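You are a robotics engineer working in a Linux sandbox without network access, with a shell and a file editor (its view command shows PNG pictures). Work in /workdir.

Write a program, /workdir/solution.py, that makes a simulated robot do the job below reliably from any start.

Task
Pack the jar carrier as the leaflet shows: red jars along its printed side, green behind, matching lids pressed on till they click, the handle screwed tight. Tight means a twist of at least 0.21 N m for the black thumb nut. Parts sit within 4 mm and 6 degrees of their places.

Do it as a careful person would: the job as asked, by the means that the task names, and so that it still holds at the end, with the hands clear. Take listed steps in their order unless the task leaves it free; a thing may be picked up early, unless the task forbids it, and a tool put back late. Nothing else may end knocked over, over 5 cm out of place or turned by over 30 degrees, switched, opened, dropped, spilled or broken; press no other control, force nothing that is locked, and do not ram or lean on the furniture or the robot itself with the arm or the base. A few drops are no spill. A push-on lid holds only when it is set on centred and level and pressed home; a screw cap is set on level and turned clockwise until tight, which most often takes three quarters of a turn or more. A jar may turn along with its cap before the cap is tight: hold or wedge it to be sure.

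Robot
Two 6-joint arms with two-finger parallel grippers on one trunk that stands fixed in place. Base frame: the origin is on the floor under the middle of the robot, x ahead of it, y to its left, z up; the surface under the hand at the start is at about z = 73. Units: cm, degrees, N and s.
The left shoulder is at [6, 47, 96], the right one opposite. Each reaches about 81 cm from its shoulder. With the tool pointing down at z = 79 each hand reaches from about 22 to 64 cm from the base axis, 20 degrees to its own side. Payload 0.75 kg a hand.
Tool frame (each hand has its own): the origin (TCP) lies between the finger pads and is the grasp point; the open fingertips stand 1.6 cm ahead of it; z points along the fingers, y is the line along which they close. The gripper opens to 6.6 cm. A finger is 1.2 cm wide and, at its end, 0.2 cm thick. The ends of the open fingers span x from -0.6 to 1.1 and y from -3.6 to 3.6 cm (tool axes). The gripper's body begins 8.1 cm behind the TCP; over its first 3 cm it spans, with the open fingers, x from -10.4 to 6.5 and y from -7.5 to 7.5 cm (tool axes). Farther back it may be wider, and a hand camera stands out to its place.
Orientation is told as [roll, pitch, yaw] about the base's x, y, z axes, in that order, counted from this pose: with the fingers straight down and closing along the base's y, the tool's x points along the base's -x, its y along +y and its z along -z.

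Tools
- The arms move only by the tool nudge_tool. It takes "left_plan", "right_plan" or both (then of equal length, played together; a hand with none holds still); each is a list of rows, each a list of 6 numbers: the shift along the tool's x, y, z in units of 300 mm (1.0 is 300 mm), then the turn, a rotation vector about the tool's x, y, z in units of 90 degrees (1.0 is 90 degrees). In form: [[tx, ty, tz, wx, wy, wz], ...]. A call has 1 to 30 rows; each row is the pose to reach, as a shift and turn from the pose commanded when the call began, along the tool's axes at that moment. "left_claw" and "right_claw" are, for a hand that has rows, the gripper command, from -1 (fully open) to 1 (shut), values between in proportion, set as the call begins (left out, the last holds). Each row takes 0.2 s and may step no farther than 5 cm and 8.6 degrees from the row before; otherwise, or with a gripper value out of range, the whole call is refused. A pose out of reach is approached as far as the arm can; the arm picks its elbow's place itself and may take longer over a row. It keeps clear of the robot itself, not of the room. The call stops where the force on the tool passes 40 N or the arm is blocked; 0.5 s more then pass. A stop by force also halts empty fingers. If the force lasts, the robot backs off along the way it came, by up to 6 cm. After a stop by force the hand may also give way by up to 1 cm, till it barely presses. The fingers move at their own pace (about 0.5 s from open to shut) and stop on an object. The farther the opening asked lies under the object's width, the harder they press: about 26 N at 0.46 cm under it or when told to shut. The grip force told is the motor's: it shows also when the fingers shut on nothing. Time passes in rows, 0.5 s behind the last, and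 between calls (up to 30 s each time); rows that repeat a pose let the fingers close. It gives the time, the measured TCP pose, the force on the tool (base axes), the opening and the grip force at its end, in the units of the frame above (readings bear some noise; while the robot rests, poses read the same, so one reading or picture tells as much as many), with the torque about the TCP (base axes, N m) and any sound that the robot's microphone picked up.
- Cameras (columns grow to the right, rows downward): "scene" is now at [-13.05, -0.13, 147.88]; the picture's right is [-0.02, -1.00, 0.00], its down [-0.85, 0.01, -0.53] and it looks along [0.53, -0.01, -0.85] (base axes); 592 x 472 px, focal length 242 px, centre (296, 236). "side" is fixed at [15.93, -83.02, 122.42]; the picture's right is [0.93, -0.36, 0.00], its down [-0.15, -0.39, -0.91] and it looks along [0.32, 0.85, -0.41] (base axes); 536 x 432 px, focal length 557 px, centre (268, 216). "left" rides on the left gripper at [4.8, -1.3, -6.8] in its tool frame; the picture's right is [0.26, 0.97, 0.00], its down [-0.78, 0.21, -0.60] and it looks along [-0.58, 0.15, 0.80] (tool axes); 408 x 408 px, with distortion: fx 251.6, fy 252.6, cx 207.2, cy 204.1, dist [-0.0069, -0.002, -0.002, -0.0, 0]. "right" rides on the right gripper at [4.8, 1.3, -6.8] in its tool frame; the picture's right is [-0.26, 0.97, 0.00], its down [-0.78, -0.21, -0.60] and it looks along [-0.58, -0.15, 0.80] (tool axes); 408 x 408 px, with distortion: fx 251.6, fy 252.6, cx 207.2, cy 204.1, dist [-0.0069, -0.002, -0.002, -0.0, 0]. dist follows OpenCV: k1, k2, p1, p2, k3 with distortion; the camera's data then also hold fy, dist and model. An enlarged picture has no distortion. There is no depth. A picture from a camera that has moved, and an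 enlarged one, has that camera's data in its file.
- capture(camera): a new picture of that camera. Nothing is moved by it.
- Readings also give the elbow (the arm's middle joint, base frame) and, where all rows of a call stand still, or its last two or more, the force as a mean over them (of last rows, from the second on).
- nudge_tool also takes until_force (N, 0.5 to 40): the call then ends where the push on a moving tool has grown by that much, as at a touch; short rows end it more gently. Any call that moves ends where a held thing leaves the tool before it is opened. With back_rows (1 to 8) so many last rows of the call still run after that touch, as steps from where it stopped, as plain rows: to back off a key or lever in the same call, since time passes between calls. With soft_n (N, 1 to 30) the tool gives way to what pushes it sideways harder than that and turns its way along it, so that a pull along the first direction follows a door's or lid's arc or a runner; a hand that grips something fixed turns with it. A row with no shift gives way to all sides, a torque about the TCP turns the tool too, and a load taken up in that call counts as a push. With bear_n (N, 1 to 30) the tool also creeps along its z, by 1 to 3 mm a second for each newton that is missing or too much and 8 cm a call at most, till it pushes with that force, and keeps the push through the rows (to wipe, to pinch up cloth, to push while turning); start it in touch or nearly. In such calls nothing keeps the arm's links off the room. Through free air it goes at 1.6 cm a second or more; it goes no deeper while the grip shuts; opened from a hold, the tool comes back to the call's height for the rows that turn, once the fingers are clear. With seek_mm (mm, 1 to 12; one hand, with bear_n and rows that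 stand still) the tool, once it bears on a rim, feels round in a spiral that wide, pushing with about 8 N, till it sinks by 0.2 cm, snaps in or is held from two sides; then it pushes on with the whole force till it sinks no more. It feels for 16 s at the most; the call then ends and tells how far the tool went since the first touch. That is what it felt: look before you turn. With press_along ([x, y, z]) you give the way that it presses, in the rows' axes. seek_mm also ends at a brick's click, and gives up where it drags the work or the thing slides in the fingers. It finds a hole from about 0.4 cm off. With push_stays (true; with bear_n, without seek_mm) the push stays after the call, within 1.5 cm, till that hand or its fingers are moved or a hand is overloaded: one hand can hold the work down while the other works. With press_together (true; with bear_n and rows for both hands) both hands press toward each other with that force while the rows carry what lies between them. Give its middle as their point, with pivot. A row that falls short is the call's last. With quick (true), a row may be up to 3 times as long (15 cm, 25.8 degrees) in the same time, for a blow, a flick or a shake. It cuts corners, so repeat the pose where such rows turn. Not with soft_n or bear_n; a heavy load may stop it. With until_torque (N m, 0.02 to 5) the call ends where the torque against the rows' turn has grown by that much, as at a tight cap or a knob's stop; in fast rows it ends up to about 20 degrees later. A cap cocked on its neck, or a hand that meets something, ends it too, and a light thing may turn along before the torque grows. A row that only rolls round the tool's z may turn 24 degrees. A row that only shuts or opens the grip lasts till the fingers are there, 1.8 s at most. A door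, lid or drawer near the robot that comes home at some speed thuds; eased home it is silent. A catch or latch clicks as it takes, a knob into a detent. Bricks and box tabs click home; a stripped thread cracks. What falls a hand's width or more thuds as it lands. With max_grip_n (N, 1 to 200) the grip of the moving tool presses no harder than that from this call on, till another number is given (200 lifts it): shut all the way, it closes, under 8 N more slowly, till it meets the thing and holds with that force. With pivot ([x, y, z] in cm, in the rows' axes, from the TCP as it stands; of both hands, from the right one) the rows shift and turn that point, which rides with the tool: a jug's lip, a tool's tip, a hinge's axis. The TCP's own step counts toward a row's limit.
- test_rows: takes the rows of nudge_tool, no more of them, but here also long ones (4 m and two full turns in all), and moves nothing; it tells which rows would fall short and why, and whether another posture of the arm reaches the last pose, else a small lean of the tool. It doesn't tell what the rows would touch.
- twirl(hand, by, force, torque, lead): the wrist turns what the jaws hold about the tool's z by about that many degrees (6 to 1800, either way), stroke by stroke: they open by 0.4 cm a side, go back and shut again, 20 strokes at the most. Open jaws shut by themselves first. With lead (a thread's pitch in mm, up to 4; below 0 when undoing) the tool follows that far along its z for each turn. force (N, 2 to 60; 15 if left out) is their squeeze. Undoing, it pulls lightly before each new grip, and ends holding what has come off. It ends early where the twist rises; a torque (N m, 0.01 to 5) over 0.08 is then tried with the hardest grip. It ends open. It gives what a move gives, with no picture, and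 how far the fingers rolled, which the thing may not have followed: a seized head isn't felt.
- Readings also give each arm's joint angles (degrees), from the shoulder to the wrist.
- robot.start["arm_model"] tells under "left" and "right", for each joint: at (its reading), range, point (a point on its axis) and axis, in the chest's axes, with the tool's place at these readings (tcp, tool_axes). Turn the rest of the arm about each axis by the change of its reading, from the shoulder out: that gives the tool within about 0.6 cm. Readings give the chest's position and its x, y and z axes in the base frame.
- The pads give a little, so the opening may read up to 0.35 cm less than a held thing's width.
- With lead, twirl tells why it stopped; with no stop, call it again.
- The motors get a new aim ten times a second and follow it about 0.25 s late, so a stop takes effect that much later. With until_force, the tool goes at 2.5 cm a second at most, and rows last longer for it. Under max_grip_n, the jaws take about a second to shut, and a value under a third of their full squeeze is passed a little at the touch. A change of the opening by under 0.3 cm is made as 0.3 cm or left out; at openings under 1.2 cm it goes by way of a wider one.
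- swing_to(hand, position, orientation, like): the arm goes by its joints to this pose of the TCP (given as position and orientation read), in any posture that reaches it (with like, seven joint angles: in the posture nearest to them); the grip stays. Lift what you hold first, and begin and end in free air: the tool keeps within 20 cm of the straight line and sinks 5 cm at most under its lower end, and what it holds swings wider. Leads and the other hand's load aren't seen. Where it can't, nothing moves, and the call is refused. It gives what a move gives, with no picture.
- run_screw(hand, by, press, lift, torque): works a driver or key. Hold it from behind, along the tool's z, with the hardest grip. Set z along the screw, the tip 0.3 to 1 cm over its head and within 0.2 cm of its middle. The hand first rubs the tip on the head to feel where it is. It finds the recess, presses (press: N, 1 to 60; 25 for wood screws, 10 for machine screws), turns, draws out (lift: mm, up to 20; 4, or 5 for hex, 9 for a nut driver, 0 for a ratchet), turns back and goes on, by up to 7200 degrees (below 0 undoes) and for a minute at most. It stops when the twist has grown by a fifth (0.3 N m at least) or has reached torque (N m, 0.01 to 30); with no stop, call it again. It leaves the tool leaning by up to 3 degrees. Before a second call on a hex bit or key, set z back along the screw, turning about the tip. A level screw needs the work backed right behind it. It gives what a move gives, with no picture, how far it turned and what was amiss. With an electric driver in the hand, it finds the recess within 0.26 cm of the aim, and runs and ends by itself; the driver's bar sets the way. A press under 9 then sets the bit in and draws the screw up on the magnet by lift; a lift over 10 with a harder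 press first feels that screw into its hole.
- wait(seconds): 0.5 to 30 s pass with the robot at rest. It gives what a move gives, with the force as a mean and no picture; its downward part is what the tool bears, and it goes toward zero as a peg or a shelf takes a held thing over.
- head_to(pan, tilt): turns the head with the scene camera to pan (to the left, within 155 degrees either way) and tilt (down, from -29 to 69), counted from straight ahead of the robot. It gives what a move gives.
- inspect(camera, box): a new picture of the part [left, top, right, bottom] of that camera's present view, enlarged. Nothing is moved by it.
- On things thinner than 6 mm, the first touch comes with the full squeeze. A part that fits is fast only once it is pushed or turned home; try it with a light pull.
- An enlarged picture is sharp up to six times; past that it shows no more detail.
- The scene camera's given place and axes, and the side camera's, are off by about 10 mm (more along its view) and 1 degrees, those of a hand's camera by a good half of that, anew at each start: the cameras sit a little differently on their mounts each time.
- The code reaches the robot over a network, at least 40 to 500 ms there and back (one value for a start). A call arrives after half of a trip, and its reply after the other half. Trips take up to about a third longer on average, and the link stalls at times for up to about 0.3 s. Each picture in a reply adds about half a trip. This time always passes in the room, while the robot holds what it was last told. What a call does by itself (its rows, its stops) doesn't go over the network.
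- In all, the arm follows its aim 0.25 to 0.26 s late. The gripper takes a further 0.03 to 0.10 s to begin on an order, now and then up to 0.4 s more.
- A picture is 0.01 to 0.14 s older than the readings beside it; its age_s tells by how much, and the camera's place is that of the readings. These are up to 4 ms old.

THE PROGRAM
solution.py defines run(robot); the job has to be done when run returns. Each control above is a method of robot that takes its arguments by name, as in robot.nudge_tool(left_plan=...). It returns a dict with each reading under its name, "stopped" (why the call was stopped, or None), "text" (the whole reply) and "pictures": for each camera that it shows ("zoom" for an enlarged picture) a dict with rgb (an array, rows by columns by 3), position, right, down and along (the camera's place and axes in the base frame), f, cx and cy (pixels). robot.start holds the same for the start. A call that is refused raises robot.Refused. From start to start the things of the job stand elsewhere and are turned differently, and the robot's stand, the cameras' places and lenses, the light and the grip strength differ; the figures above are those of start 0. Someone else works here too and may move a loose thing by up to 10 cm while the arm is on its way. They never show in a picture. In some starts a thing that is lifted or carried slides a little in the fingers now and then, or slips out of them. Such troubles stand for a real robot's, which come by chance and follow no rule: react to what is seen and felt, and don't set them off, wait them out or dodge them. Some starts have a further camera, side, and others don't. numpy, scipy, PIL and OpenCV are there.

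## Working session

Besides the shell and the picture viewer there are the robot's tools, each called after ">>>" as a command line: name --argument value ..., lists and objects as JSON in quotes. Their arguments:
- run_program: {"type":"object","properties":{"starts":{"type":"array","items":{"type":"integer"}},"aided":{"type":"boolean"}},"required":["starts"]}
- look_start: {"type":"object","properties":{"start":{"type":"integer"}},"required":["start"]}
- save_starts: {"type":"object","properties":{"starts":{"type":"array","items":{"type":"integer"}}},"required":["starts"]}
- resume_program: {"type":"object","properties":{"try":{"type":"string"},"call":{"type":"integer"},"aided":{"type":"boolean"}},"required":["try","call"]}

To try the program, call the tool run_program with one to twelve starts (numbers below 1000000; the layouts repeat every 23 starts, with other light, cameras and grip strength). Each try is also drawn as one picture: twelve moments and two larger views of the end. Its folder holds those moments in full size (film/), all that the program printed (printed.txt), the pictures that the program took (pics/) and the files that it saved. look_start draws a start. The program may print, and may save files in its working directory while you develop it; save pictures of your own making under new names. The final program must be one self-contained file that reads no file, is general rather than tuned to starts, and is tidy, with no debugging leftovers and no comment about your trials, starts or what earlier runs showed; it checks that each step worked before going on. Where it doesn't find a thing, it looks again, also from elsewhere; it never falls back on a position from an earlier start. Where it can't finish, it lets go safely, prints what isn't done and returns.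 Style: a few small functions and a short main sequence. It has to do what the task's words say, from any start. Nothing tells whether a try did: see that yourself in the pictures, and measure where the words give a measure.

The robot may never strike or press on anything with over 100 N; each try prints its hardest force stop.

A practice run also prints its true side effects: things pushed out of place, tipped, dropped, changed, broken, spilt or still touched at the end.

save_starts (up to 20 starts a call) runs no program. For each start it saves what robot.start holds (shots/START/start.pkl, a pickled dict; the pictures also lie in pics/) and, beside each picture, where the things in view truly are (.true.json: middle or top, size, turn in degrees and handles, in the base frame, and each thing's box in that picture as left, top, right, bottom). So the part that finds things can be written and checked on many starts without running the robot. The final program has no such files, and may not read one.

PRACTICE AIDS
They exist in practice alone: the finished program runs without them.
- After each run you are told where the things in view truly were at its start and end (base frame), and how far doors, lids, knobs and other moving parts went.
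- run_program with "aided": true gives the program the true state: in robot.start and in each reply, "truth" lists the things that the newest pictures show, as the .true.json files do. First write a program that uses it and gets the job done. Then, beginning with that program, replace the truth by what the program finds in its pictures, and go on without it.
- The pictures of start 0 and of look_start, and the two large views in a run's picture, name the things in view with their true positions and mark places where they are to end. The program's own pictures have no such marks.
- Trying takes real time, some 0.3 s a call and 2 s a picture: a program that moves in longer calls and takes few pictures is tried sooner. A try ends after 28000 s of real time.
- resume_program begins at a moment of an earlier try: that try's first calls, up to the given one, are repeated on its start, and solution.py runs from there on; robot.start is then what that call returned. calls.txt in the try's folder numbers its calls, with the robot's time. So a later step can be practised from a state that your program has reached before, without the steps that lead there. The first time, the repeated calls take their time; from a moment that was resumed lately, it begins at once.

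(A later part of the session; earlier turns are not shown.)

```bash
cd /workdir; wc -l src/*.py dev/*.py dev/*.sh; cat dev/build.sh; cat dev/sub.py
```

```text
   121 src/a_geometry.py
   184 src/b_shapes.py
   303 src/c_vision.py
   414 src/d_world.py
   321 src/e_planning.py
   154 src/f_arm.py
   577 src/g_job.py
    28 dev/base0.py
    37 dev/base1.py
    68 dev/calib0.py
    62 dev/calib1.py
    13 dev/errs.py
    70 dev/finger.py
    33 dev/kin0.py
    25 dev/layouts.py
     3 dev/lib.py
    14 dev/mont.py
    52 dev/smoke.py
     7 dev/sub.py
    30 dev/t_detect.py
    19 dev/t_ground.py
    15 dev/t_hand.py
    13 dev/t_leaf.py
    10 dev/t_mount.py
    23 dev/t_plan.py
    23 dev/t_plan0.py
    18 dev/t_room.py
    27 dev/t_sag.py
     9 dev/t_survey.py
    68 dev/tools.py
    93 dev/vis0.py
    38 dev/x_nut.py
    15 dev/x_sysid.py
   120 dev/z_debug.py
     6 dev/build.sh
     5 dev/par.sh
  3018 total
#!/bin/bash
# build.sh [final] | build.sh [RESUME-path step [stop [extra file]]]
cd /workdir
if [ "$1" = final ]; then cat src/[a-y]_*.py > solution.py; else
 { cat src/[a-y]_*.py; if [ -n "$1" ] && [ "$1" != - ]; then echo "RESUME=('/workdir/runs/$1/state$2.pkl',$2)"; else echo "RESUME=None"; fi; echo "STOP=${3:-99}"; cat dev/z_debug.py; [ -n "$4" ] && cat $4; } > solution.py; fi
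python3 -m py_compile solution.py && wc -l solution.py
def sub(f,*pairs):
    f='/workdir/'+f; s=open(f).read()
    for a,b in zip(pairs[::2],pairs[1::2]):
        assert s.count(a)==1,(f,a,s.count(a)); s=s.replace(a,b)
    open(f,'w').write(s)
def between(f,a,b,new):
    f='/workdir/'+f; s=open(f).read(); assert s.count(a)==1,(a,s.count(a)); i=s.index(a); j=s.index(b,i+1) if b else len(s); open(f,'w').write(s[:i]+new+s[j:])
```

```bash
cd /workdir; cat src/a_geometry.py src/b_shapes.py
```

```text
"""Packs the jar carrier as its leaflet shows. Lengths are in cm, angles in degrees."""
import contextlib
import functools
import itertools
from collections import namedtuple

import cv2
import numpy as np
from scipy.spatial import ConvexHull
from scipy.spatial.transform import Rotation

TABLE = 73.0
SIDE = {"left": 1, "right": -1}
OTHER = {"left": "right", "right": "left"}
inv = np.linalg.inv
norm = np.linalg.norm


class Trouble(Exception):
    """Something did not go as planned."""


# ---------------------------------------------------------------- frames

def frame(position=(0, 0, 0), rotation=np.eye(3)):
    pose = np.eye(4)
    pose[:3, 3], pose[:3, :3] = position, rotation
    return pose


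def shift(x=0.0, y=0.0, z=0.0):
    return frame((x, y, z))


def turn(axis, angle):
    i, j = {"x": (1, 2), "y": (2, 0), "z": (0, 1)}[axis]
    c, s = np.cos(np.radians(angle)), np.sin(np.radians(angle))
    pose = np.eye(4)
    pose[[i, i, j, j], [i, j, i, j]] = c, -s, s, c
    return pose


def standing(x, y, yaw=0.0, z=TABLE):
    return shift(x, y, z) @ turn("z", yaw)


def yaw_of(pose):
    return np.degrees(np.arctan2(pose[1, 0], pose[0, 0]))


def tilt_of(pose):
    return np.degrees(np.arccos(np.clip(pose[2, 2], -1, 1)))


def twist(vector):
    """The pose for a shift and a rotation vector in radians."""
    return frame(vector[:3], cv2.Rodrigues(np.asarray(vector[3:], float))[0])


def untwist(pose):
    return np.r_[pose[:3, 3], Rotation.from_matrix(pose[:3, :3]).as_rotvec()]


def adjoint(pose):
    """Carries a small twist from the axes of `pose` into those of its parent."""
    rotation, matrix = pose[:3, :3], np.zeros((6, 6))
    matrix[:3, :3] = matrix[3:, 3:] = rotation
    matrix[:3, 3:] = np.cross(pose[:3, 3], rotation.T).T
    return matrix


def apply(pose, points):
    """Moves points by one pose, or by each of a stack of poses."""
    moved = np.asarray(points) @ np.swapaxes(pose[..., :3, :3], -1, -2)
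    return moved + (pose[:3, 3] if pose.ndim == 2 else pose[..., None, :3, 3])


def spread(cm, degrees):
    """The covariance of a small twist with these deviations along and about the axes."""
    return np.diag(np.r_[np.broadcast_to(cm, 3), np.radians(np.broadcast_to(degrees, 3))] ** 2)


# ---------------------------------------------------------------- arm kinematics

UPPER_ARM, FOREARM, WRIST = 30.594, 30.0, 20.0
JOINT_AXES = "zyyxyx"
LINKS = (0, UPPER_ARM, FOREARM, 0, 0, WRIST)
DOWN = turn("y", 180)


def shoulder(hand):
    return np.array([6.0, 47.0 * SIDE[hand], 96.0])


def tool_at(position, orientation):
    return frame(position, Rotation.from_euler("xyz", orientation, degrees=True).as_matrix()) @ DOWN


def joint_frames(hand, joints):
    """The frame of each joint, and last that of the tool."""
    pose, frames = frame(shoulder(hand)), []
    for axis, angle, link in zip(JOINT_AXES, joints, LINKS):
        frames.append(pose @ turn(axis, angle))
        pose = frames[-1] @ shift(link)
    return frames + [pose @ turn("y", 90)]


def wrist_reach(hand, tool):
    """From the shoulder to the wrist's centre, for one tool pose or a stack of them."""
    return tool[..., :3, 3] - WRIST * tool[..., :3, 2] - shoulder(hand)


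def joints_for(hand, tool):
    wrist = wrist_reach(hand, tool)
    length = norm(wrist)
    elbow = np.arccos(np.clip((length ** 2 - UPPER_ARM ** 2 - FOREARM ** 2) / (2 * UPPER_ARM * FOREARM), -1, 1))
    lift = np.arcsin(wrist[2] / length) + np.arctan2(FOREARM * np.sin(elbow), UPPER_ARM + FOREARM * np.cos(elbow))
    arm = np.degrees([np.arctan2(wrist[1], wrist[0]), -lift, elbow])
    rest = turn("y", -arm[1] - arm[2]) @ turn("z", -arm[0]) @ tool @ turn("y", -90)
    return np.r_[arm, Rotation.from_matrix(rest[:3, :3]).as_euler("XYX", degrees=True)]


# ---------------------------------------------------------------- shapes

def ring(radius, z, count, x=0.0, y=0.0):
    """Points round a level circle, each with its tangent."""
    angle = np.arange(count) * 2 * np.pi / count
    c, s = np.cos(angle), np.sin(angle)
    return np.c_[x + radius * c, y + radius * s, z + 0 * c, -s, c, 0 * c]


def line(start, end, step=0.5):
    """Points along a straight edge, each with its tangent."""
    start, along = np.array(start, float), np.subtract(end, start)
    count = max(2, int(norm(along) / step))
    share = (np.arange(count)[:, None] + 0.5) / count
    return np.c_[start + share * along, np.tile(along / norm(along), (count, 1))]


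class Solid:
    """A convex solid. A round one keeps its axis and radius as `tube`."""

    def __init__(self, corners, edges=None, tube=None):
        self.corners, self.edges, self.tube = np.array(corners, float), edges, tube
        self.planes = np.unique(ConvexHull(self.corners).equations.round(5), axis=0)
        self.low, self.high = self.corners.min(0), self.corners.max(0)

    def gaps(self, points):
        """How far the points are from this solid and from the room under it."""
        radius = self.tube[1] if self.tube else 0.0
        aside = np.maximum(self.low + radius - points, points - self.high + radius)[:, :2].clip(0)
        return np.hypot((norm(aside, axis=1) - radius).clip(0), (points[:, 2] - self.high[2]).clip(0))

    def distances(self, points):
        """How far the points are outside the solid, at the least."""
        return (points @ self.planes[:, :3].T + self.planes[:, 3]).max(-1)

    def hides(self, eye, points):
        height = points @ self.planes[:, :3].T + self.planes[:, 3] + 0.02
        rate = (eye - points) @ self.planes[:, :3].T
        cut = -height / np.where(np.abs(rate) < 1e-9, 1e-9, rate)
        return np.where(rate < -1e-9, cut, 0).max(1).clip(0) < np.where(rate >= -1e-9, cut, 1).min(1).clip(None, 1)


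def block(x, y, z):
    corners = np.array(list(itertools.product(x, y, z)), float)
    pairs = [(i, i | bit) for i in range(8) for bit in (1, 2, 4) if not i & bit]
    return Solid(corners, np.vstack([line(corners[i], corners[j]) for i, j in pairs]))


def rod(radius, z, y=0.0, rims=None):
    corners = np.vstack([ring(radius, level, 16, y=y)[:, :3] for level in z])
    edges = [ring(radius, level, int(12 + 12 * radius), y=y) for level in (z if rims is None else rims)]
    return Solid(corners, np.vstack([np.zeros((0, 6))] + edges), (y, radius, *z))


def skin(corners, step):
    """Points about a step apart all over the convex hull of these corners."""
    points = []
    for triangle in corners[ConvexHull(corners).simplices]:
        count = int(2 * norm(triangle - np.roll(triangle, 1, 0), axis=1).max() / step) + 1
        shares = [(i, j, count - i - j) for i in range(count + 1) for j in range(count + 1 - i)]
        points.append(np.array(shares) @ triangle / count)
    points = np.vstack([corners] + points)
    return points[np.unique(np.floor(points / step), axis=0, return_index=True)[1]]


class Shape:
    """Solids, the edges that they show, and spots on top where their paint is tested."""

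    def __init__(self, solids, paint, spots, marks=()):
        self.solids, self.paint, self.spots = solids, paint, np.array(spots, float)[:, :3]
        self.corners = np.vstack([solid.corners for solid in solids])
        self.height = self.corners[:, 2].max()
        self.round = all(solid.tube for solid in solids)
        edges = [s.edges if s.tube else s.edges[self.creased(s.edges)] for s in solids]
        self.edges = np.vstack(edges + list(marks))
        self.skin = np.vstack([self.corners] + [skin(solid.corners, 0.8) for solid in solids])
        self.radius = norm(self.corners[:, :2], axis=1).max()

    def rims(self):
        """The edges of blocks that lie on the whole's convex hull, each with the normals of its two faces,
        ordered so that the edge's normal in a picture points outward when the first one faces the camera."""
        hull, rims = ConvexHull(self.corners).equations, []
        for solid in (solid for solid in self.solids if not solid.tube):
            for edge in solid.edges[self.creased(solid.edges)]:
                if (hull[:, :3] @ edge[:3] + hull[:, 3]).max() > -0.01:
                    first, second = solid.planes[np.abs(solid.planes @ np.r_[edge[:3], 1]) < 1e-3, :3]
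                    rims.append(np.r_[edge[:3], np.cross(first, second), first, second])
        return np.array(rims)

    def creased(self, edges):
        """False where two blocks meet flush."""
        probes = np.array(list(itertools.product((-0.03, 0.03), repeat=3)))
        filled = sum(np.any([s.distances(edges[:, :3] + probe) < 0 for s in self.solids], 0) for probe in probes)
        return filled % 4 != 0

    def outline(self, eye):
        """The edges, with the flanks of round parts as they lie when seen from `eye`."""
        edges = [self.edges]
        for y, radius, low, high in (solid.tube for solid in self.solids if solid.tube):
            toward = np.arctan2(eye[1] - y, eye[0])
            half = np.arccos(radius / max(np.hypot(eye[0], eye[1] - y), radius))
            for angle in (toward - half, toward + half) if half > 0.2 else ():
                u, v = radius * np.cos(angle), y + radius * np.sin(angle)
                edges.append(line((u, v, low), (u, v, high), 0.35))
        return np.vstack(edges)


FLOOR, WALL_TOP, POST_TOP, STUD_TOP, STUD_Y, STUD_RADIUS = 0.8, 4.5, 11.8, 15.0, 10.55, 0.38
STUD_AXES = np.array([(0, y, z) for y in (-STUD_Y, STUD_Y) for z in np.arange(STUD_TOP - STUD_RADIUS, WALL_TOP, -0.8)])
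CELL_X, CELL_Y, DIVIDER_HEIGHT, JAR_TOP, LID_SEAT, HANDLE_TOP = 3.3, 6.6, 3.6, 6.8, 5.75, POST_TOP + 1.6


def carrier_shape():
    solids = [block((-7.15, 7.15), (-11.45, 11.45), (0, FLOOR))]
    for s in (-1, 1):
        solids += [block((6.35 * s, 7.15 * s), (-11.45, 11.45), (FLOOR, WALL_TOP)),
                   block((-6.35, 6.35), (9.65 * s, 11.45 * s), (FLOOR, WALL_TOP)),
                   block((-1.1, 1.1), (9.86 * s, 11.45 * s), (WALL_TOP, POST_TOP)),
                   rod(STUD_RADIUS, (POST_TOP, STUD_TOP), y=STUD_Y * s, rims=())]
    return Shape(solids, "wood", [(x, y, 2) for x in (-6, 0, 6) for y in (-10.5, -5, 0, 5, 10.5)])


def divider_shape(half, notches, notch_z):
    marks = [line((x, y + side, notch_z[0]), (x, y + side, notch_z[1]), 0.3)
             for x in (-0.25, 0.25) for y in notches for side in (-0.3, 0.3)]
    spots = [(0, y, z) for y in np.linspace(1 - half, half - 1, 6) for z in (2.2, 3.2)]
    return Shape([block((-0.25, 0.25), (-half, half), (0, DIVIDER_HEIGHT))], "wood", spots, marks)


RACK_SLOTS = (-3.5, 0.0, 3.5)
SHAPES = {
    "carrier": carrier_shape(),
    "long divider": divider_shape(9.55, (-CELL_X, CELL_X), (1.8, 3.0)),
    "short divider": divider_shape(6.25, (0,), (0.6, 1.8)),
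    "rack": Shape([block((-4.75, 4.75), (-5, 5), (0, 1.4))], "wood",
                  [(x, y, 1.4) for x in (-4, -1.7, 1.7, 4) for y in (-4, 0, 4)]),
    "handle": Shape([block((-1.1, 1.1), (-12, 12), (0, 1.6))], "wood", line((0, -12, 1.3), (0, 12, 1.3), 2),
                    [ring(0.47, 1.6, 14, y=y) for y in (-STUD_Y, STUD_Y)]),
    "jar": Shape([rod(2.5, (0.25, 5.55), rims=(0.25, 1.48, 5.06)), rod(2.21, (5.55, 6.6), rims=()),
                  rod(2.03, (6.6, JAR_TOP), rims=(JAR_TOP,))], "pale", ring(1.4, JAR_TOP, 8)),
    "lid": Shape([rod(2.6, (0, 1.4))], "bright", ring(1.8, 1.4, 8)),
    "nut": Shape([rod(1.47, (0.6, 1.8)), rod(0.9, (0, 0.6), rims=(0,))], "black", ring(0.9, 1.8, 8),
                 [ring(0.36, 1.8, 10)]),
}
RACKED = [(kind, shift(x, 0, 0.6)) for kind, x in zip(("short divider", "short divider", "long divider"), RACK_SLOTS)]
LABEL = np.vstack([ring(2.5, z, 20)[:, :3] for z in (1.8, 2.5, 3.3, 4.7)])


def filled_rack(dividers):
    """The rack as one shape with the (kind, place) pairs that stand in it."""
    blocks = [block(*(np.sort(apply(place, SHAPES[kind].corners), 0)[[0, -1]].T)) for kind, place in dividers]
    spots = [apply(place, SHAPES[kind].spots[1::2]) for kind, place in dividers] or [SHAPES["rack"].spots]
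    return Shape(SHAPES["rack"].solids + blocks, "wood", np.vstack(spots))


TIP, PAD_X = 1.6, 0.15
FINGER = np.array([(0.634, 0, TIP), (0.634, 0.217, TIP), (-0.333, 0.217, TIP), (-0.333, 0, TIP),
                   (2.45, 0.544, -4), (1.768, 2.638, -4), (-1.768, 2.638, -4), (-2.319, 0.544, -4)])


def finger_corners(width, side):
    return (FINGER + (0, width / 2, 0)) * (1, side, 1)


def box_corners(x, y, z):
    return np.array(list(itertools.product(x, y, z)), float)


def gripper_hulls(hand, width):
    """The corners of the gripper's convex parts in the tool's frame, the two fingers first."""
    camera_y = -1.3 * SIDE[hand]
    return [finger_corners(width, -1), finger_corners(width, 1),
            box_corners((-2.6, 2.8), (-width / 2 - 2.7, -width / 2 - 0.5), (-8.1, -4)),
            box_corners((-2.6, 2.8), (width / 2 + 0.5, width / 2 + 2.7), (-8.1, -4)),
            box_corners((-2.3, 2.3), (-7.6, 7.6), (-11.5, -8.1)),
            box_corners((-3.8, 3.8), (-4, 4), (-11.5, -8.1)),
            box_corners((3.8, 6.6), (camera_y - 1.1, camera_y + 1.1), (-9.4, -6.6)),
            box_corners((-10.5, -2.5), (-2.4, 2.4), (-14, -8.5)),
            box_corners((-3.3, 3.3), (-3.3, 3.3), (-23, -11.5))]


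LINK_HULL = box_corners((-4, 33), (-3.7, 3.7), (-3.7, 5))
```

```bash
cd /workdir; cat src/d_world.py
```

```text
# ---------------------------------------------------------------- the things on the table

COUNTS = {"carrier": 1, "jar": 6, "lid": 6, "rack": 1, "long divider": 1, "short divider": 2, "handle": 1, "nut": 2}
LEAST_MERIT = {"carrier": 0.45, "jar": 0.45, "lid": 0.75, "handle": 0.7, "rack": 0.45, "nut": 0.72}
LEAFLET, LEAFLET_LEAN = (21.5, 31.5), 15
SLACK = spread(0.08, 0.18)
SCENE_DOUBT = spread((1.2, 1.2, 1.8), 1.0)
GROUND = np.array([[(x, y, TABLE) for y in range(-56, 57)] for x in range(24, 86)], float)
BARE_GUESS = np.array([(x, y, TABLE) for x in range(36, 68) for y in range(-34, 35)], float)


def lasting(before, after):
    """The share of an arm's slack that stays as it is when the tool goes from one pose to another."""
    moved = untwist(inv(before) @ after)
    return np.exp(-norm(moved[:3]) / 25 - norm(moved[3:]) / 1.5)


class Hand:
    """What is believed about one arm: its joints, its tool and its camera."""

    def __init__(self, belief, name, start):
        self.name, self.joints, parent = name, [], None
        for degrees in (1.0, 0.6, 0.6, 2.3, 1.6, 2.8):
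            parent = Node(belief, parent, np.eye(4), np.zeros((6, 6)))
            about = [degrees if axis == JOINT_AXES[len(self.joints)] else 0.05 for axis in "xyz"]
            parent.fade(0.0, spread(0.04, about))
            self.joints.append(parent)
        self.tool = Node(belief, parent, shift(WRIST) @ turn("y", 90), SLACK)
        self.read = tool_at(start[name + "_position"], start[name + "_orientation"])
        mount = inv(self.read) @ camera_pose(start["pictures"][name])
        self.camera = Node(belief, self.tool, mount, spread((0.45, 0.45, 0.7), 0.5))
        self.take(start)

    def take(self, reply):
        self.width = reply[self.name + "_gripper_width"]
        self.follow(tool_at(reply[self.name + "_position"], reply[self.name + "_orientation"]))

    def follow(self, read):
        """Moves the believed arm to where the motors read the tool."""
        keep = lasting(self.read, read)
        self.tool.fade(keep, (1 - keep ** 2) * SLACK)
        self.read, self.angles = read, joints_for(self.name, read)
        for node, axis, angle, link in zip(self.joints, JOINT_AXES, self.angles, (0,) + LINKS):
            node.base = (frame(shoulder(self.name)) if node.parent is None else shift(link)) @ turn(axis, angle)

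    def view(self, picture):
        self.follow(camera_pose(picture) @ inv(self.camera.base))
        return View(picture, self.camera)

    def angles_for(self, pose):
        """What the joints will read when the tool truly has this pose."""
        mean, angles = self.tool.belief.mean, joints_for(self.name, pose)
        errors = [twist(mean[node.slot]) for node in self.joints]
        tool = self.tool.base @ twist(lasting(self.tool.pose, pose) * mean[self.tool.slot])
        for _ in range(3):
            true = frame(shoulder(self.name))
            for error, axis, angle, link in zip(errors, JOINT_AXES, angles, (0,) + LINKS):
                true = true @ shift(link) @ turn(axis, angle) @ error
            angles = joints_for(self.name, pose @ inv(true @ tool) @ joint_frames(self.name, angles)[-1])
        return angles

    def hulls(self, camera):
        """The parts of this arm that may stand in a camera's way."""
        hulls = [apply(self.tool.pose, corners) for corners in gripper_hulls(self.name, self.width)]
        return hulls[:4] if camera is self.camera else hulls + [apply(j.pose, LINK_HULL) for j in self.joints[1:3]]

    def calibrate_mount(self, views):
        """Finds where the camera sits on the gripper from the outline of the open fingers. Tells how well that fits."""
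        edges = []
        for corners in (finger_corners(self.width, side) for side in (-1, 1)):
            edges += [line(corners[i], corners[i] + 0.7 * (corners[i + 4] - corners[i]), 0.15) for i in (1, 3)]
            edges.append(line(corners[0], corners[3], 0.06)[2:-2])
        edges, belief, fits = np.vstack(edges), self.camera.belief, []
        prior, shifts = belief.mean.copy(), twists(steps(1.6, 0.08), steps(1.6, 0.08), steps(2.4, 0.24), 0, 0, 0)
        shifts = shifts[np.argsort(-sum(view.edge_scores(inv(self.camera.local @ shifts), edges, 70) for view in views))]
        for _ in range(20):
            belief.mean = prior.copy()
            belief.mean[self.camera.slot] += untwist(shifts[0])
            shown = views[0].at(views[0].free, views[0].project(apply(self.tool.pose, edges[:, :3])))
            sights = [Sight(view, self.tool, edges[shown]) for view in views]
            cov = fit_sights(belief, sights, prior, (6, 4, 3, 2, 2, 1.5))
            fits.append((np.mean([sight.support for sight in sights]), belief.mean, cov))
            shifts = shifts[norm((shifts - shifts[0])[:, :3, 3] * (1, 1, 0.6), axis=1) > 0.25]
        support, belief.mean, belief.cov = max(fits, key=lambda fit: fit[0])
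        return support


class World:
    """Finds the things in pictures and keeps track of them."""

    def __init__(self, start):
        self.belief, self.things, self.leaflet = Belief(), [], standing(85, 0)
        self.scene = Node(self.belief, None, camera_pose(start["pictures"]["scene"]), SCENE_DOUBT)
        self.hands = {name: Hand(self.belief, name, start) for name in SIDE}

    def known(self, kind=None):
        return [thing for thing in self.things if not thing.missing and kind in (None, thing.kind)]

    @property
    def carrier(self):
        if not self.known("carrier"):
            raise Trouble("the carrier is not to be seen")
        return self.known("carrier")[0]

    def mask_robot(self, view):
        for hand in self.hands.values():
            view.free &= ~view.cover(hand.hulls(view.camera), 0.15 if view.camera is hand.camera else 0.5)

    def explained(self, view, but=None, margin=0.2):
        """A mask of the pixels that known things account for."""
        return view.cover([apply(pose, solid.corners) for shape, pose in self.bodies(but) for solid in shape.solids],
                          margin)

    def paints(self, view):
        if view.paints is None:
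            bare = view.project(BARE_GUESS)
            clear = view.at(view.free & ~self.explained(view), bare)
            view.learn_paints(bare[clear] if clear.sum() > 10 else np.argwhere(view.free)[::50, ::-1])
        return view.paints

    def paint(self, view, name, points):
        return view.at(self.paints(view)[name], view.project(points))

    def visible(self, view, points, others):
        """Which of these points the camera sees past the (shape, pose) pairs."""
        camera = view.camera.pose
        seen = apply(inv(camera), points)
        shown = view.at(view.free, view.pixels(seen)) & (seen[:, 2] > 2) & (points[:, 2] > TABLE - 0.1)
        for shape, pose in others:
            local, eye = apply(inv(pose), points[shown]), apply(inv(pose), camera[:3, 3])
            rays = (local - eye) / norm(local - eye, axis=1, keepdims=True)
            if shown.any() and norm(np.cross(rays, eye), axis=1).min() < norm(shape.corners, axis=1).max():
                shown[shown] = ~np.any([solid.hides(eye, local) for solid in shape.solids], 0)
        return shown

    def bodies(self, but=None):
        return [(thing.shape, thing.pose) for thing in self.known() if thing is not but]

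    def sight(self, view, node, shape, pose, others):
        """The edges that the view should show of a shape at this pose, or None if they are too few."""
        edges = shape.outline(apply(inv(pose), view.camera.pose[:3, 3]))
        shown = self.visible(view, apply(pose, edges[:, :3]), others + [(shape, pose)])
        return Sight(view, node, edges[shown], shown.mean()) if shown.sum() >= 14 else None

    def sights(self, view):
        bodies = dict(zip(self.known(), self.bodies()))
        sights = (self.sight(view, thing, *body, [b for t, b in bodies.items() if t is not thing])
                  for thing, body in bodies.items())
        return [sight for sight in sights if sight]

    def aim(self, view):
        """Searches a hand camera's pose, where that is too uncertain for edges to be matched at once."""
        sights = [s for s in self.sights(view) if not s.node.holder] if view.camera is not self.scene else []
        if not sights:
            return False
        anchor = (self.known("carrier") or [sights[0].node])[0]
        camera, moves = view.camera.pose, view.camera.relative_jacobian(anchor)
        edges = np.vstack([np.c_[apply(s.node.pose, s.edges[:, :3]), s.edges[:, 3:] @ s.node.pose[:3, :3].T]
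                           for s in sights])
        points, doubt = thinned(edges[:, :3], 50), moves @ self.belief.cov @ moves.T + spread(0.01, 0.01)
        flow = [view.pixels(apply(inv(camera @ twist(1e-4 * axis)), points)) - view.project(points) for axis in np.eye(6)]
        flow = np.reshape(flow, (6, -1)) / 1e-4
        stiffness = flow @ flow.T / len(points)
        blur = np.sqrt(np.trace(stiffness @ doubt))
        if blur < 1.5:
            return False
        random, best = np.random.default_rng(0), np.zeros((1, 6))
        for pixels, count in ((np.inf, int(min(12000, 500 * blur))), (5, 3000), (3, 2000), (2, 1500), (1, 1000)):
            scatter = 1.5 * inv(inv(doubt) + 6 * stiffness / pixels ** 2)
            tries = np.resize(best, (count, 6)) + random.multivariate_normal(np.zeros(6), scatter, count)
            tries = np.vstack([best, tries])
            best = tries[np.argsort(-view.edge_scores(inv(camera @ twists_from(tries)), edges, 300))[:int(count / 60)]]
        steer(view.camera, anchor, best[0])
        return True

    def fit(self, views):
        """Fits the belief's mean to these views. Gives the sights, and the share of their edges that are met."""
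        prior = self.belief.mean.copy()
        if any([self.aim(view) for view in views]):
            fit_sights(self.belief, [s for view in views for s in self.sights(view)], prior, (5, 4))
        sights = [s for view in views for s in self.sights(view)]
        fit_sights(self.belief, sights, prior, (5, 4, 3, 2))
        return sights, sum(s.support * len(s.edges) for s in sights) / max(1, sum(len(s.edges) for s in sights))

    def update(self, views):
        """Takes in what these views show. Gives the support for each thing that they should show well."""
        belief, tries, tool = self.belief, [], views[0].camera.parent
        prior, cov = belief.mean.copy(), belief.cov.copy()
        for extra in (0, 1, 9) if tool else (0,):
            belief.mean, belief.cov = prior.copy(), cov.copy()
            if extra:
                tool.fade(1.0, extra * spread(0.3, 0.7))
            sights, met = self.fit(views)
            tries.append((met - 0.03 * extra ** 0.5, sights, belief.mean, belief.cov))
            if met > 0.72:
                break
        met, sights, belief.mean, belief.cov = max(tries, key=lambda attempt: attempt[0])
        good = [s for s in sights if s.support > 0.5 and met > 0.45]
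        belief.cov = fit_sights(belief, good, prior, (2, 2))
        support = {}
        for sight in sights:
            if sight in good:
                self.note_colour(sight.view, sight.node)
            if sight.share > 0.2:
                support[sight.node] = max(support.get(sight.node, 0), sight.support)
        return support

    def note_colour(self, view, thing):
        if thing.kind in ("jar", "lid"):
            points = apply(thing.pose, LABEL if thing.kind == "jar" else thing.shape.spots)
            points = points[self.visible(view, points, self.bodies())]
            thing.redness += np.sum(self.paint(view, "red", points) - self.paint(view, "green", points))

    def overlaps(self, shape, poses, but):
        """Which of these poses put the shape where a known thing is."""
        spots = apply(poses, shape.spots)[..., :2]
        taken = np.zeros(len(poses), bool)
        for other, pose in self.bodies(but):
            if other is not SHAPES["rack"] or shape.round:
                planes = ConvexHull(apply(pose, other.corners)[:, :2]).equations
                taken |= ((spots @ planes[:, :2].T + planes[:, 2]).max(-1) < 0.1).any(1)
        return taken

    def best_fits(self, view, shape, poses, edges, doubt, apart, tries, thing=None):
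        """The best fits, as (support, pose), of a shape among these poses, tried so many cm apart."""
        poses = poses[np.argsort(-view.edge_scores(inv(view.camera.pose) @ poses, edges))[:3000]]
        fits, others = [], self.bodies(thing)
        while len(poses) and tries:
            sight = self.sight(view, None, shape, poses[0], others)
            if sight and sight.share > 0.12:
                pose = sight.refine(poses[0], doubt)
                fits.append((sight.support, pose))
            ends = apply(poses, shape.corners[[0, -1]])
            poses, tries = poses[norm(ends - ends[0], axis=2).max(1) > apart], tries - 1
        return sorted(fits, key=lambda fit: -fit[0])

    def refind(self, views, thing):
        """Searches near the believed pose of a thing that fits poorly. Tells whether it found a better one."""
        sights = [self.sight(view, thing, thing.shape, thing.pose, self.bodies(thing)) for view in views]
        sight = max(filter(None, sights), key=lambda s: len(s.edges) * s.view.f ** 0.5, default=None)
        if sight is None or any(lid.body is thing for lid in self.known("lid") if lid is not thing):
            return False
        sight.measure(thing.pose, 2)
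        if thing.holder:
            pitches = steps(8 if thing.kind == "nut" else 36, 2)
            poses = thing.holder.tool.pose @ twists(steps(1.5, 0.15), 0, steps(2.0, 0.15), 0, pitches, 0) @ thing.local
        else:
            shifts = steps((0.75 if thing.shape.round else 0.15) if thing.packed else 1.8, 0.15)
            poses = thing.pose @ twists(shifts, shifts, 0, 0, 0, 0 if thing.shape.round or thing.packed else steps(6, 1))
        fits = self.best_fits(sight.view, thing.shape, poses, sight.edges, thing.play(), 0.45, 6, thing)
        if not fits or fits[0][0] < max(sight.support + 0.08, 0.7 if thing.holder else 0.6):
            return False
        body = thing.body
        body.put(fits[0][1] @ inv(thing.pose) @ body.pose, thing.play() * (1 if thing.parent else 25), body.parent)
        return True

    def track(self, views, things):
        """Updates the belief, and searches again for those of the things that fit poorly."""
        support = self.update(views)
        moved = [thing for thing in things if support.get(thing, 1) < 0.75 and self.refind(views, thing)]
        return self.update(views) if moved else support

    def likely_poses(self, view, shape):
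        """Poses all over the table where the shape's paint shows and no known thing stands."""
        step, paints = 0.35 if shape.round else 0.9, self.paints(view)
        scale = view.f / norm(view.camera.pose[:3, 3] - (50, 0, TABLE))
        grid = twists(np.arange(28, 80, step), np.arange(-48, 48, step), TABLE, 0, 0, 0)
        grid = grid[self.before_leaflet(grid[:, :3, 3]) > 0]
        pixels = view.project(grid[:, :3, 3])
        grid = grid[view.at(view.free, pixels) & (view.at(cv2.blur(paints["table"], (int(9 * scale),) * 2), pixels) > 0.1)]
        if shape.round:
            poses = grid[self.paint(view, shape.paint, apply(grid, shape.spots)).mean(1) > 0.6]
            if shape is SHAPES["jar"]:
                label = view.project(apply(poses, LABEL[LABEL[:, 0] < -1]))
                poses = poses[view.at(np.maximum(paints["bright"], self.explained(view)), label).mean(1) > 0.15]
            return poses[~self.overlaps(shape, poses, None)]
        rims, to_camera = shape.rims(), inv(view.camera.pose)
        grid = grid[~self.overlaps(SHAPES["nut"], grid, None)]
        poses = np.vstack([grid @ turn("z", yaw) for yaw in np.arange(-90, 90, 5)])
        poses = poses[np.argsort(-view.warm_rims(to_camera @ poses, thinned(rims, 40), 0.7 * scale))[:2000]]
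        poses = poses[~self.overlaps(shape, poses, None)][:300]
        poses = (poses[:, None] @ twists((-0.3, 0, 0.3), (-0.3, 0, 0.3), 0, 0, 0, (-1.7, 0, 1.7))).reshape(-1, 4, 4)
        return poses[np.argsort(-view.warm_rims(to_camera @ poses, thinned(rims, 100), 0.3 * scale))[:1500]]

    def stands_out(self, view, shape, pose):
        """From 0 to 1: whether the shape there covers pixels of its own and has bare table around it."""
        hulls, unexplained = [apply(pose, solid.corners) for solid in shape.solids], ~self.explained(view)
        body = view.cover(hulls, 0) & view.free
        halo = view.cover(hulls, 1.0) & ~view.cover(hulls, 0.3) & view.free & unexplained
        if not body.any() or not halo.any():
            return 0.0
        merit = ramp(unexplained[body].mean(), 0.15, 0.4) * ramp(self.paints(view)["table"][halo].mean(), 0, 0.4)
        if shape.round:
            return merit
        return merit * ramp(view.warm_rims(inv(view.camera.pose) @ pose[None], shape.rims(), 2.5)[0], 0.2, 0.7)

    def labelled(self, view, pose):
        """From 0 to 1: whether a jar at this pose would show a label's colours."""
        points = apply(pose, LABEL)
        points = points[self.visible(view, points, self.bodies() + [(SHAPES["jar"], pose)])]
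        return ramp(self.paint(view, "bright", points).mean(), 0, 0.4) if len(points) > 2 else 0.7

    def merit(self, view, shape, support, pose):
        merit = support * self.stands_out(view, shape, pose)
        return merit * (0.5 + 0.5 * self.labelled(view, pose)) if shape is SHAPES["jar"] else merit

    def discover(self, views, kind, count, least):
        """Looks all over the table for things of a kind, and admits the likeliest till there are `count`."""
        first = not any(thing.kind == kind for thing in self.things)
        racked = [(t.kind, t.local) for t in self.things if getattr(t.parent, "kind", "") == "rack" and not t.lost]
        shape, found = filled_rack(RACKED if first else racked) if kind == "rack" else SHAPES[kind], []
        doubt, apart = (on_table(0.5, 0), 2) if shape.round else (on_table(0.5, 3), 1)
        while len(self.known(kind)) < count:
            found = [fit for fit in found if not self.overlaps(shape, fit[-1][None], None)[0]]
            if max((self.merit(*fit) for fit in found), default=0) < min(least + 0.2, 0.9):
                found = [(view, shape, *fit) for view in views for fit in self.best_fits(
                    view, shape, self.likely_poses(view, shape), shape.edges, doubt, apart, 2 * count + 8)]
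            merit, pose = max(((self.merit(*fit), fit[-1]) for fit in found), key=lambda m: m[0], default=(0, None))
            if merit < least:
                break
            thing = self.admit(kind, pose, on_table(20, 0 if shape.round else 30))
            for divider, place in RACKED if kind == "rack" and first else ():
                self.admit(divider, pose @ place, spread((0.05, 0.3, 0.01), (1, 0.05, 0.5)), thing)

    def level_camera(self, halves):
        """Fits the scene camera's height and slant to the clearest round things."""
        for kind in ("jar", "lid"):
            self.discover(halves, kind, 4, 0.3)
        for _ in range(2):
            self.update(halves)
            self.scene.put(self.scene.pose, SCENE_DOUBT)
            for thing in self.known():
                thing.put(thing.pose, on_table(20, 0))
        for thing in self.known():
            thing.lost = True
        for view in halves:
            view.paints = None

    def survey(self, halves, whole, strict=1.0):
        """Finds whatever is missing in enlarged pictures of the table."""
        for kind, least in LEAST_MERIT.items():
            self.discover(halves if SHAPES[kind].round else [whole], kind, COUNTS[kind], least * strict)
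        self.track(halves, self.known())

    def review(self, views):
        """Gives up the loose things that these views no longer show where they were."""
        for thing in self.known():
            thing.loosen()
        for thing, support in self.track(views, self.known()).items():
            if support < 0.6 and not thing.packed and thing.parent is None:
                thing.lost = True

    def retrieve(self, views, thing, places):
        """Looks for a lost thing about each (parent, pose), and takes the first where it shows."""
        for parent, pose in places:
            thing.lost, thing.holder = False, None
            thing.put(pose, thing.play(), parent)
            if self.track(views, [thing]).get(thing, 0) > 0.7:
                return
        thing.lost = True

    def lacking(self):
        return [kind for kind, count in COUNTS.items() if len(self.known(kind)) < count]

    def map_ground(self, view):
        """Notes how deep each cm of the table's plane lies in bare table (above 0) or in something foreign."""
        bare = np.maximum(self.paints(view)["table"], self.explained(view, margin=0.5))
        bare = view.at(np.where(view.free, bare, 0.5).astype(np.float32), view.project(GROUND))
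        inside = (cv2.blur(bare, (2, 2)) > 0.7).astype(np.uint8)
        self.ground = cv2.distanceTransform(inside, cv2.DIST_L2, 5) - cv2.distanceTransform(1 - inside, cv2.DIST_L2, 5)

    def find_front(self, view):
        """Finds the table's front edge, as the clearest line across the picture in front of all things."""
        nearest = min((apply(pose, shape.corners)[:, 0].min() for shape, pose in self.bodies()), default=40)
        xs, ys, lines = np.arange(25, max(nearest, 28), 0.25), np.arange(-30, 25, 0.5), []
        for slope in steps(0.12, 0.01):
            points = np.stack(np.broadcast_arrays(xs[:, None] + slope * ys, ys, TABLE), -1)
            shades = np.median(view.at(view.image, view.project(points)), 1)
            lines += [(norm(change), x, slope) for change, x in zip(shades[3:] - shades[:-3], xs)]
        _, x, slope = max(lines)
        self.front = min(x + 1.8, nearest), slope

    def inboard(self, points):
        """How far the points lie behind the table's front edge."""
        return points[..., 0] - self.front[0] - self.front[1] * points[..., 1]

    def find_leaflet(self, view):
        """Finds the leaflet, which leans on the wall, as a board of dense print with a plain surround."""
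        slopes = np.hypot(*np.gradient(view.image.mean(2)))
        busy = ramp(cv2.blur(slopes, (5, 5)), 0.01, 0.05)
        board = np.array([(0, y, z) for y in range(-24, 25) for z in range(15, 35)], float)
        inside = np.minimum(LEAFLET[0] - np.abs(board[:, 1]), LEAFLET[1] - board[:, 2])
        poses = twists(np.arange(60, 80, 0.5), np.arange(-25, 26), TABLE, 0, 0, steps(6, 3)) @ turn("y", LEAFLET_LEAN)
        shown = view.at(busy, view.project(apply(poses, board)))
        self.leaflet = poses[(shown[:, (inside > 1) & (inside < 4)].mean(1) - shown[:, inside < 0].mean(1)).argmax()]

    def before_leaflet(self, points):
        """How far the points are clear of the leaflet and the room behind it, at the least."""
        local = apply(inv(self.leaflet), points)
        return np.max([-local[..., 0], np.abs(local[..., 1]) - LEAFLET[0], local[..., 2] - LEAFLET[1]], 0)

    def ground_at(self, points):
        index = np.rint(points[..., :2] - GROUND[0, 0, :2]).astype(int).clip(0, np.subtract(GROUND.shape[:2], 1))
        return self.ground[index[..., 0], index[..., 1]]

    def admit(self, kind, pose, doubt, parent=None):
        lost = [thing for thing in self.things if thing.lost and thing.kind == kind]
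        thing = lost[0] if lost else Thing(self.belief, kind)
        self.things += [] if lost else [thing]
        thing.put(pose, doubt, parent)
        thing.lost, thing.packed, thing.holder, thing.redness = False, False, None, 0.0
        return thing
```

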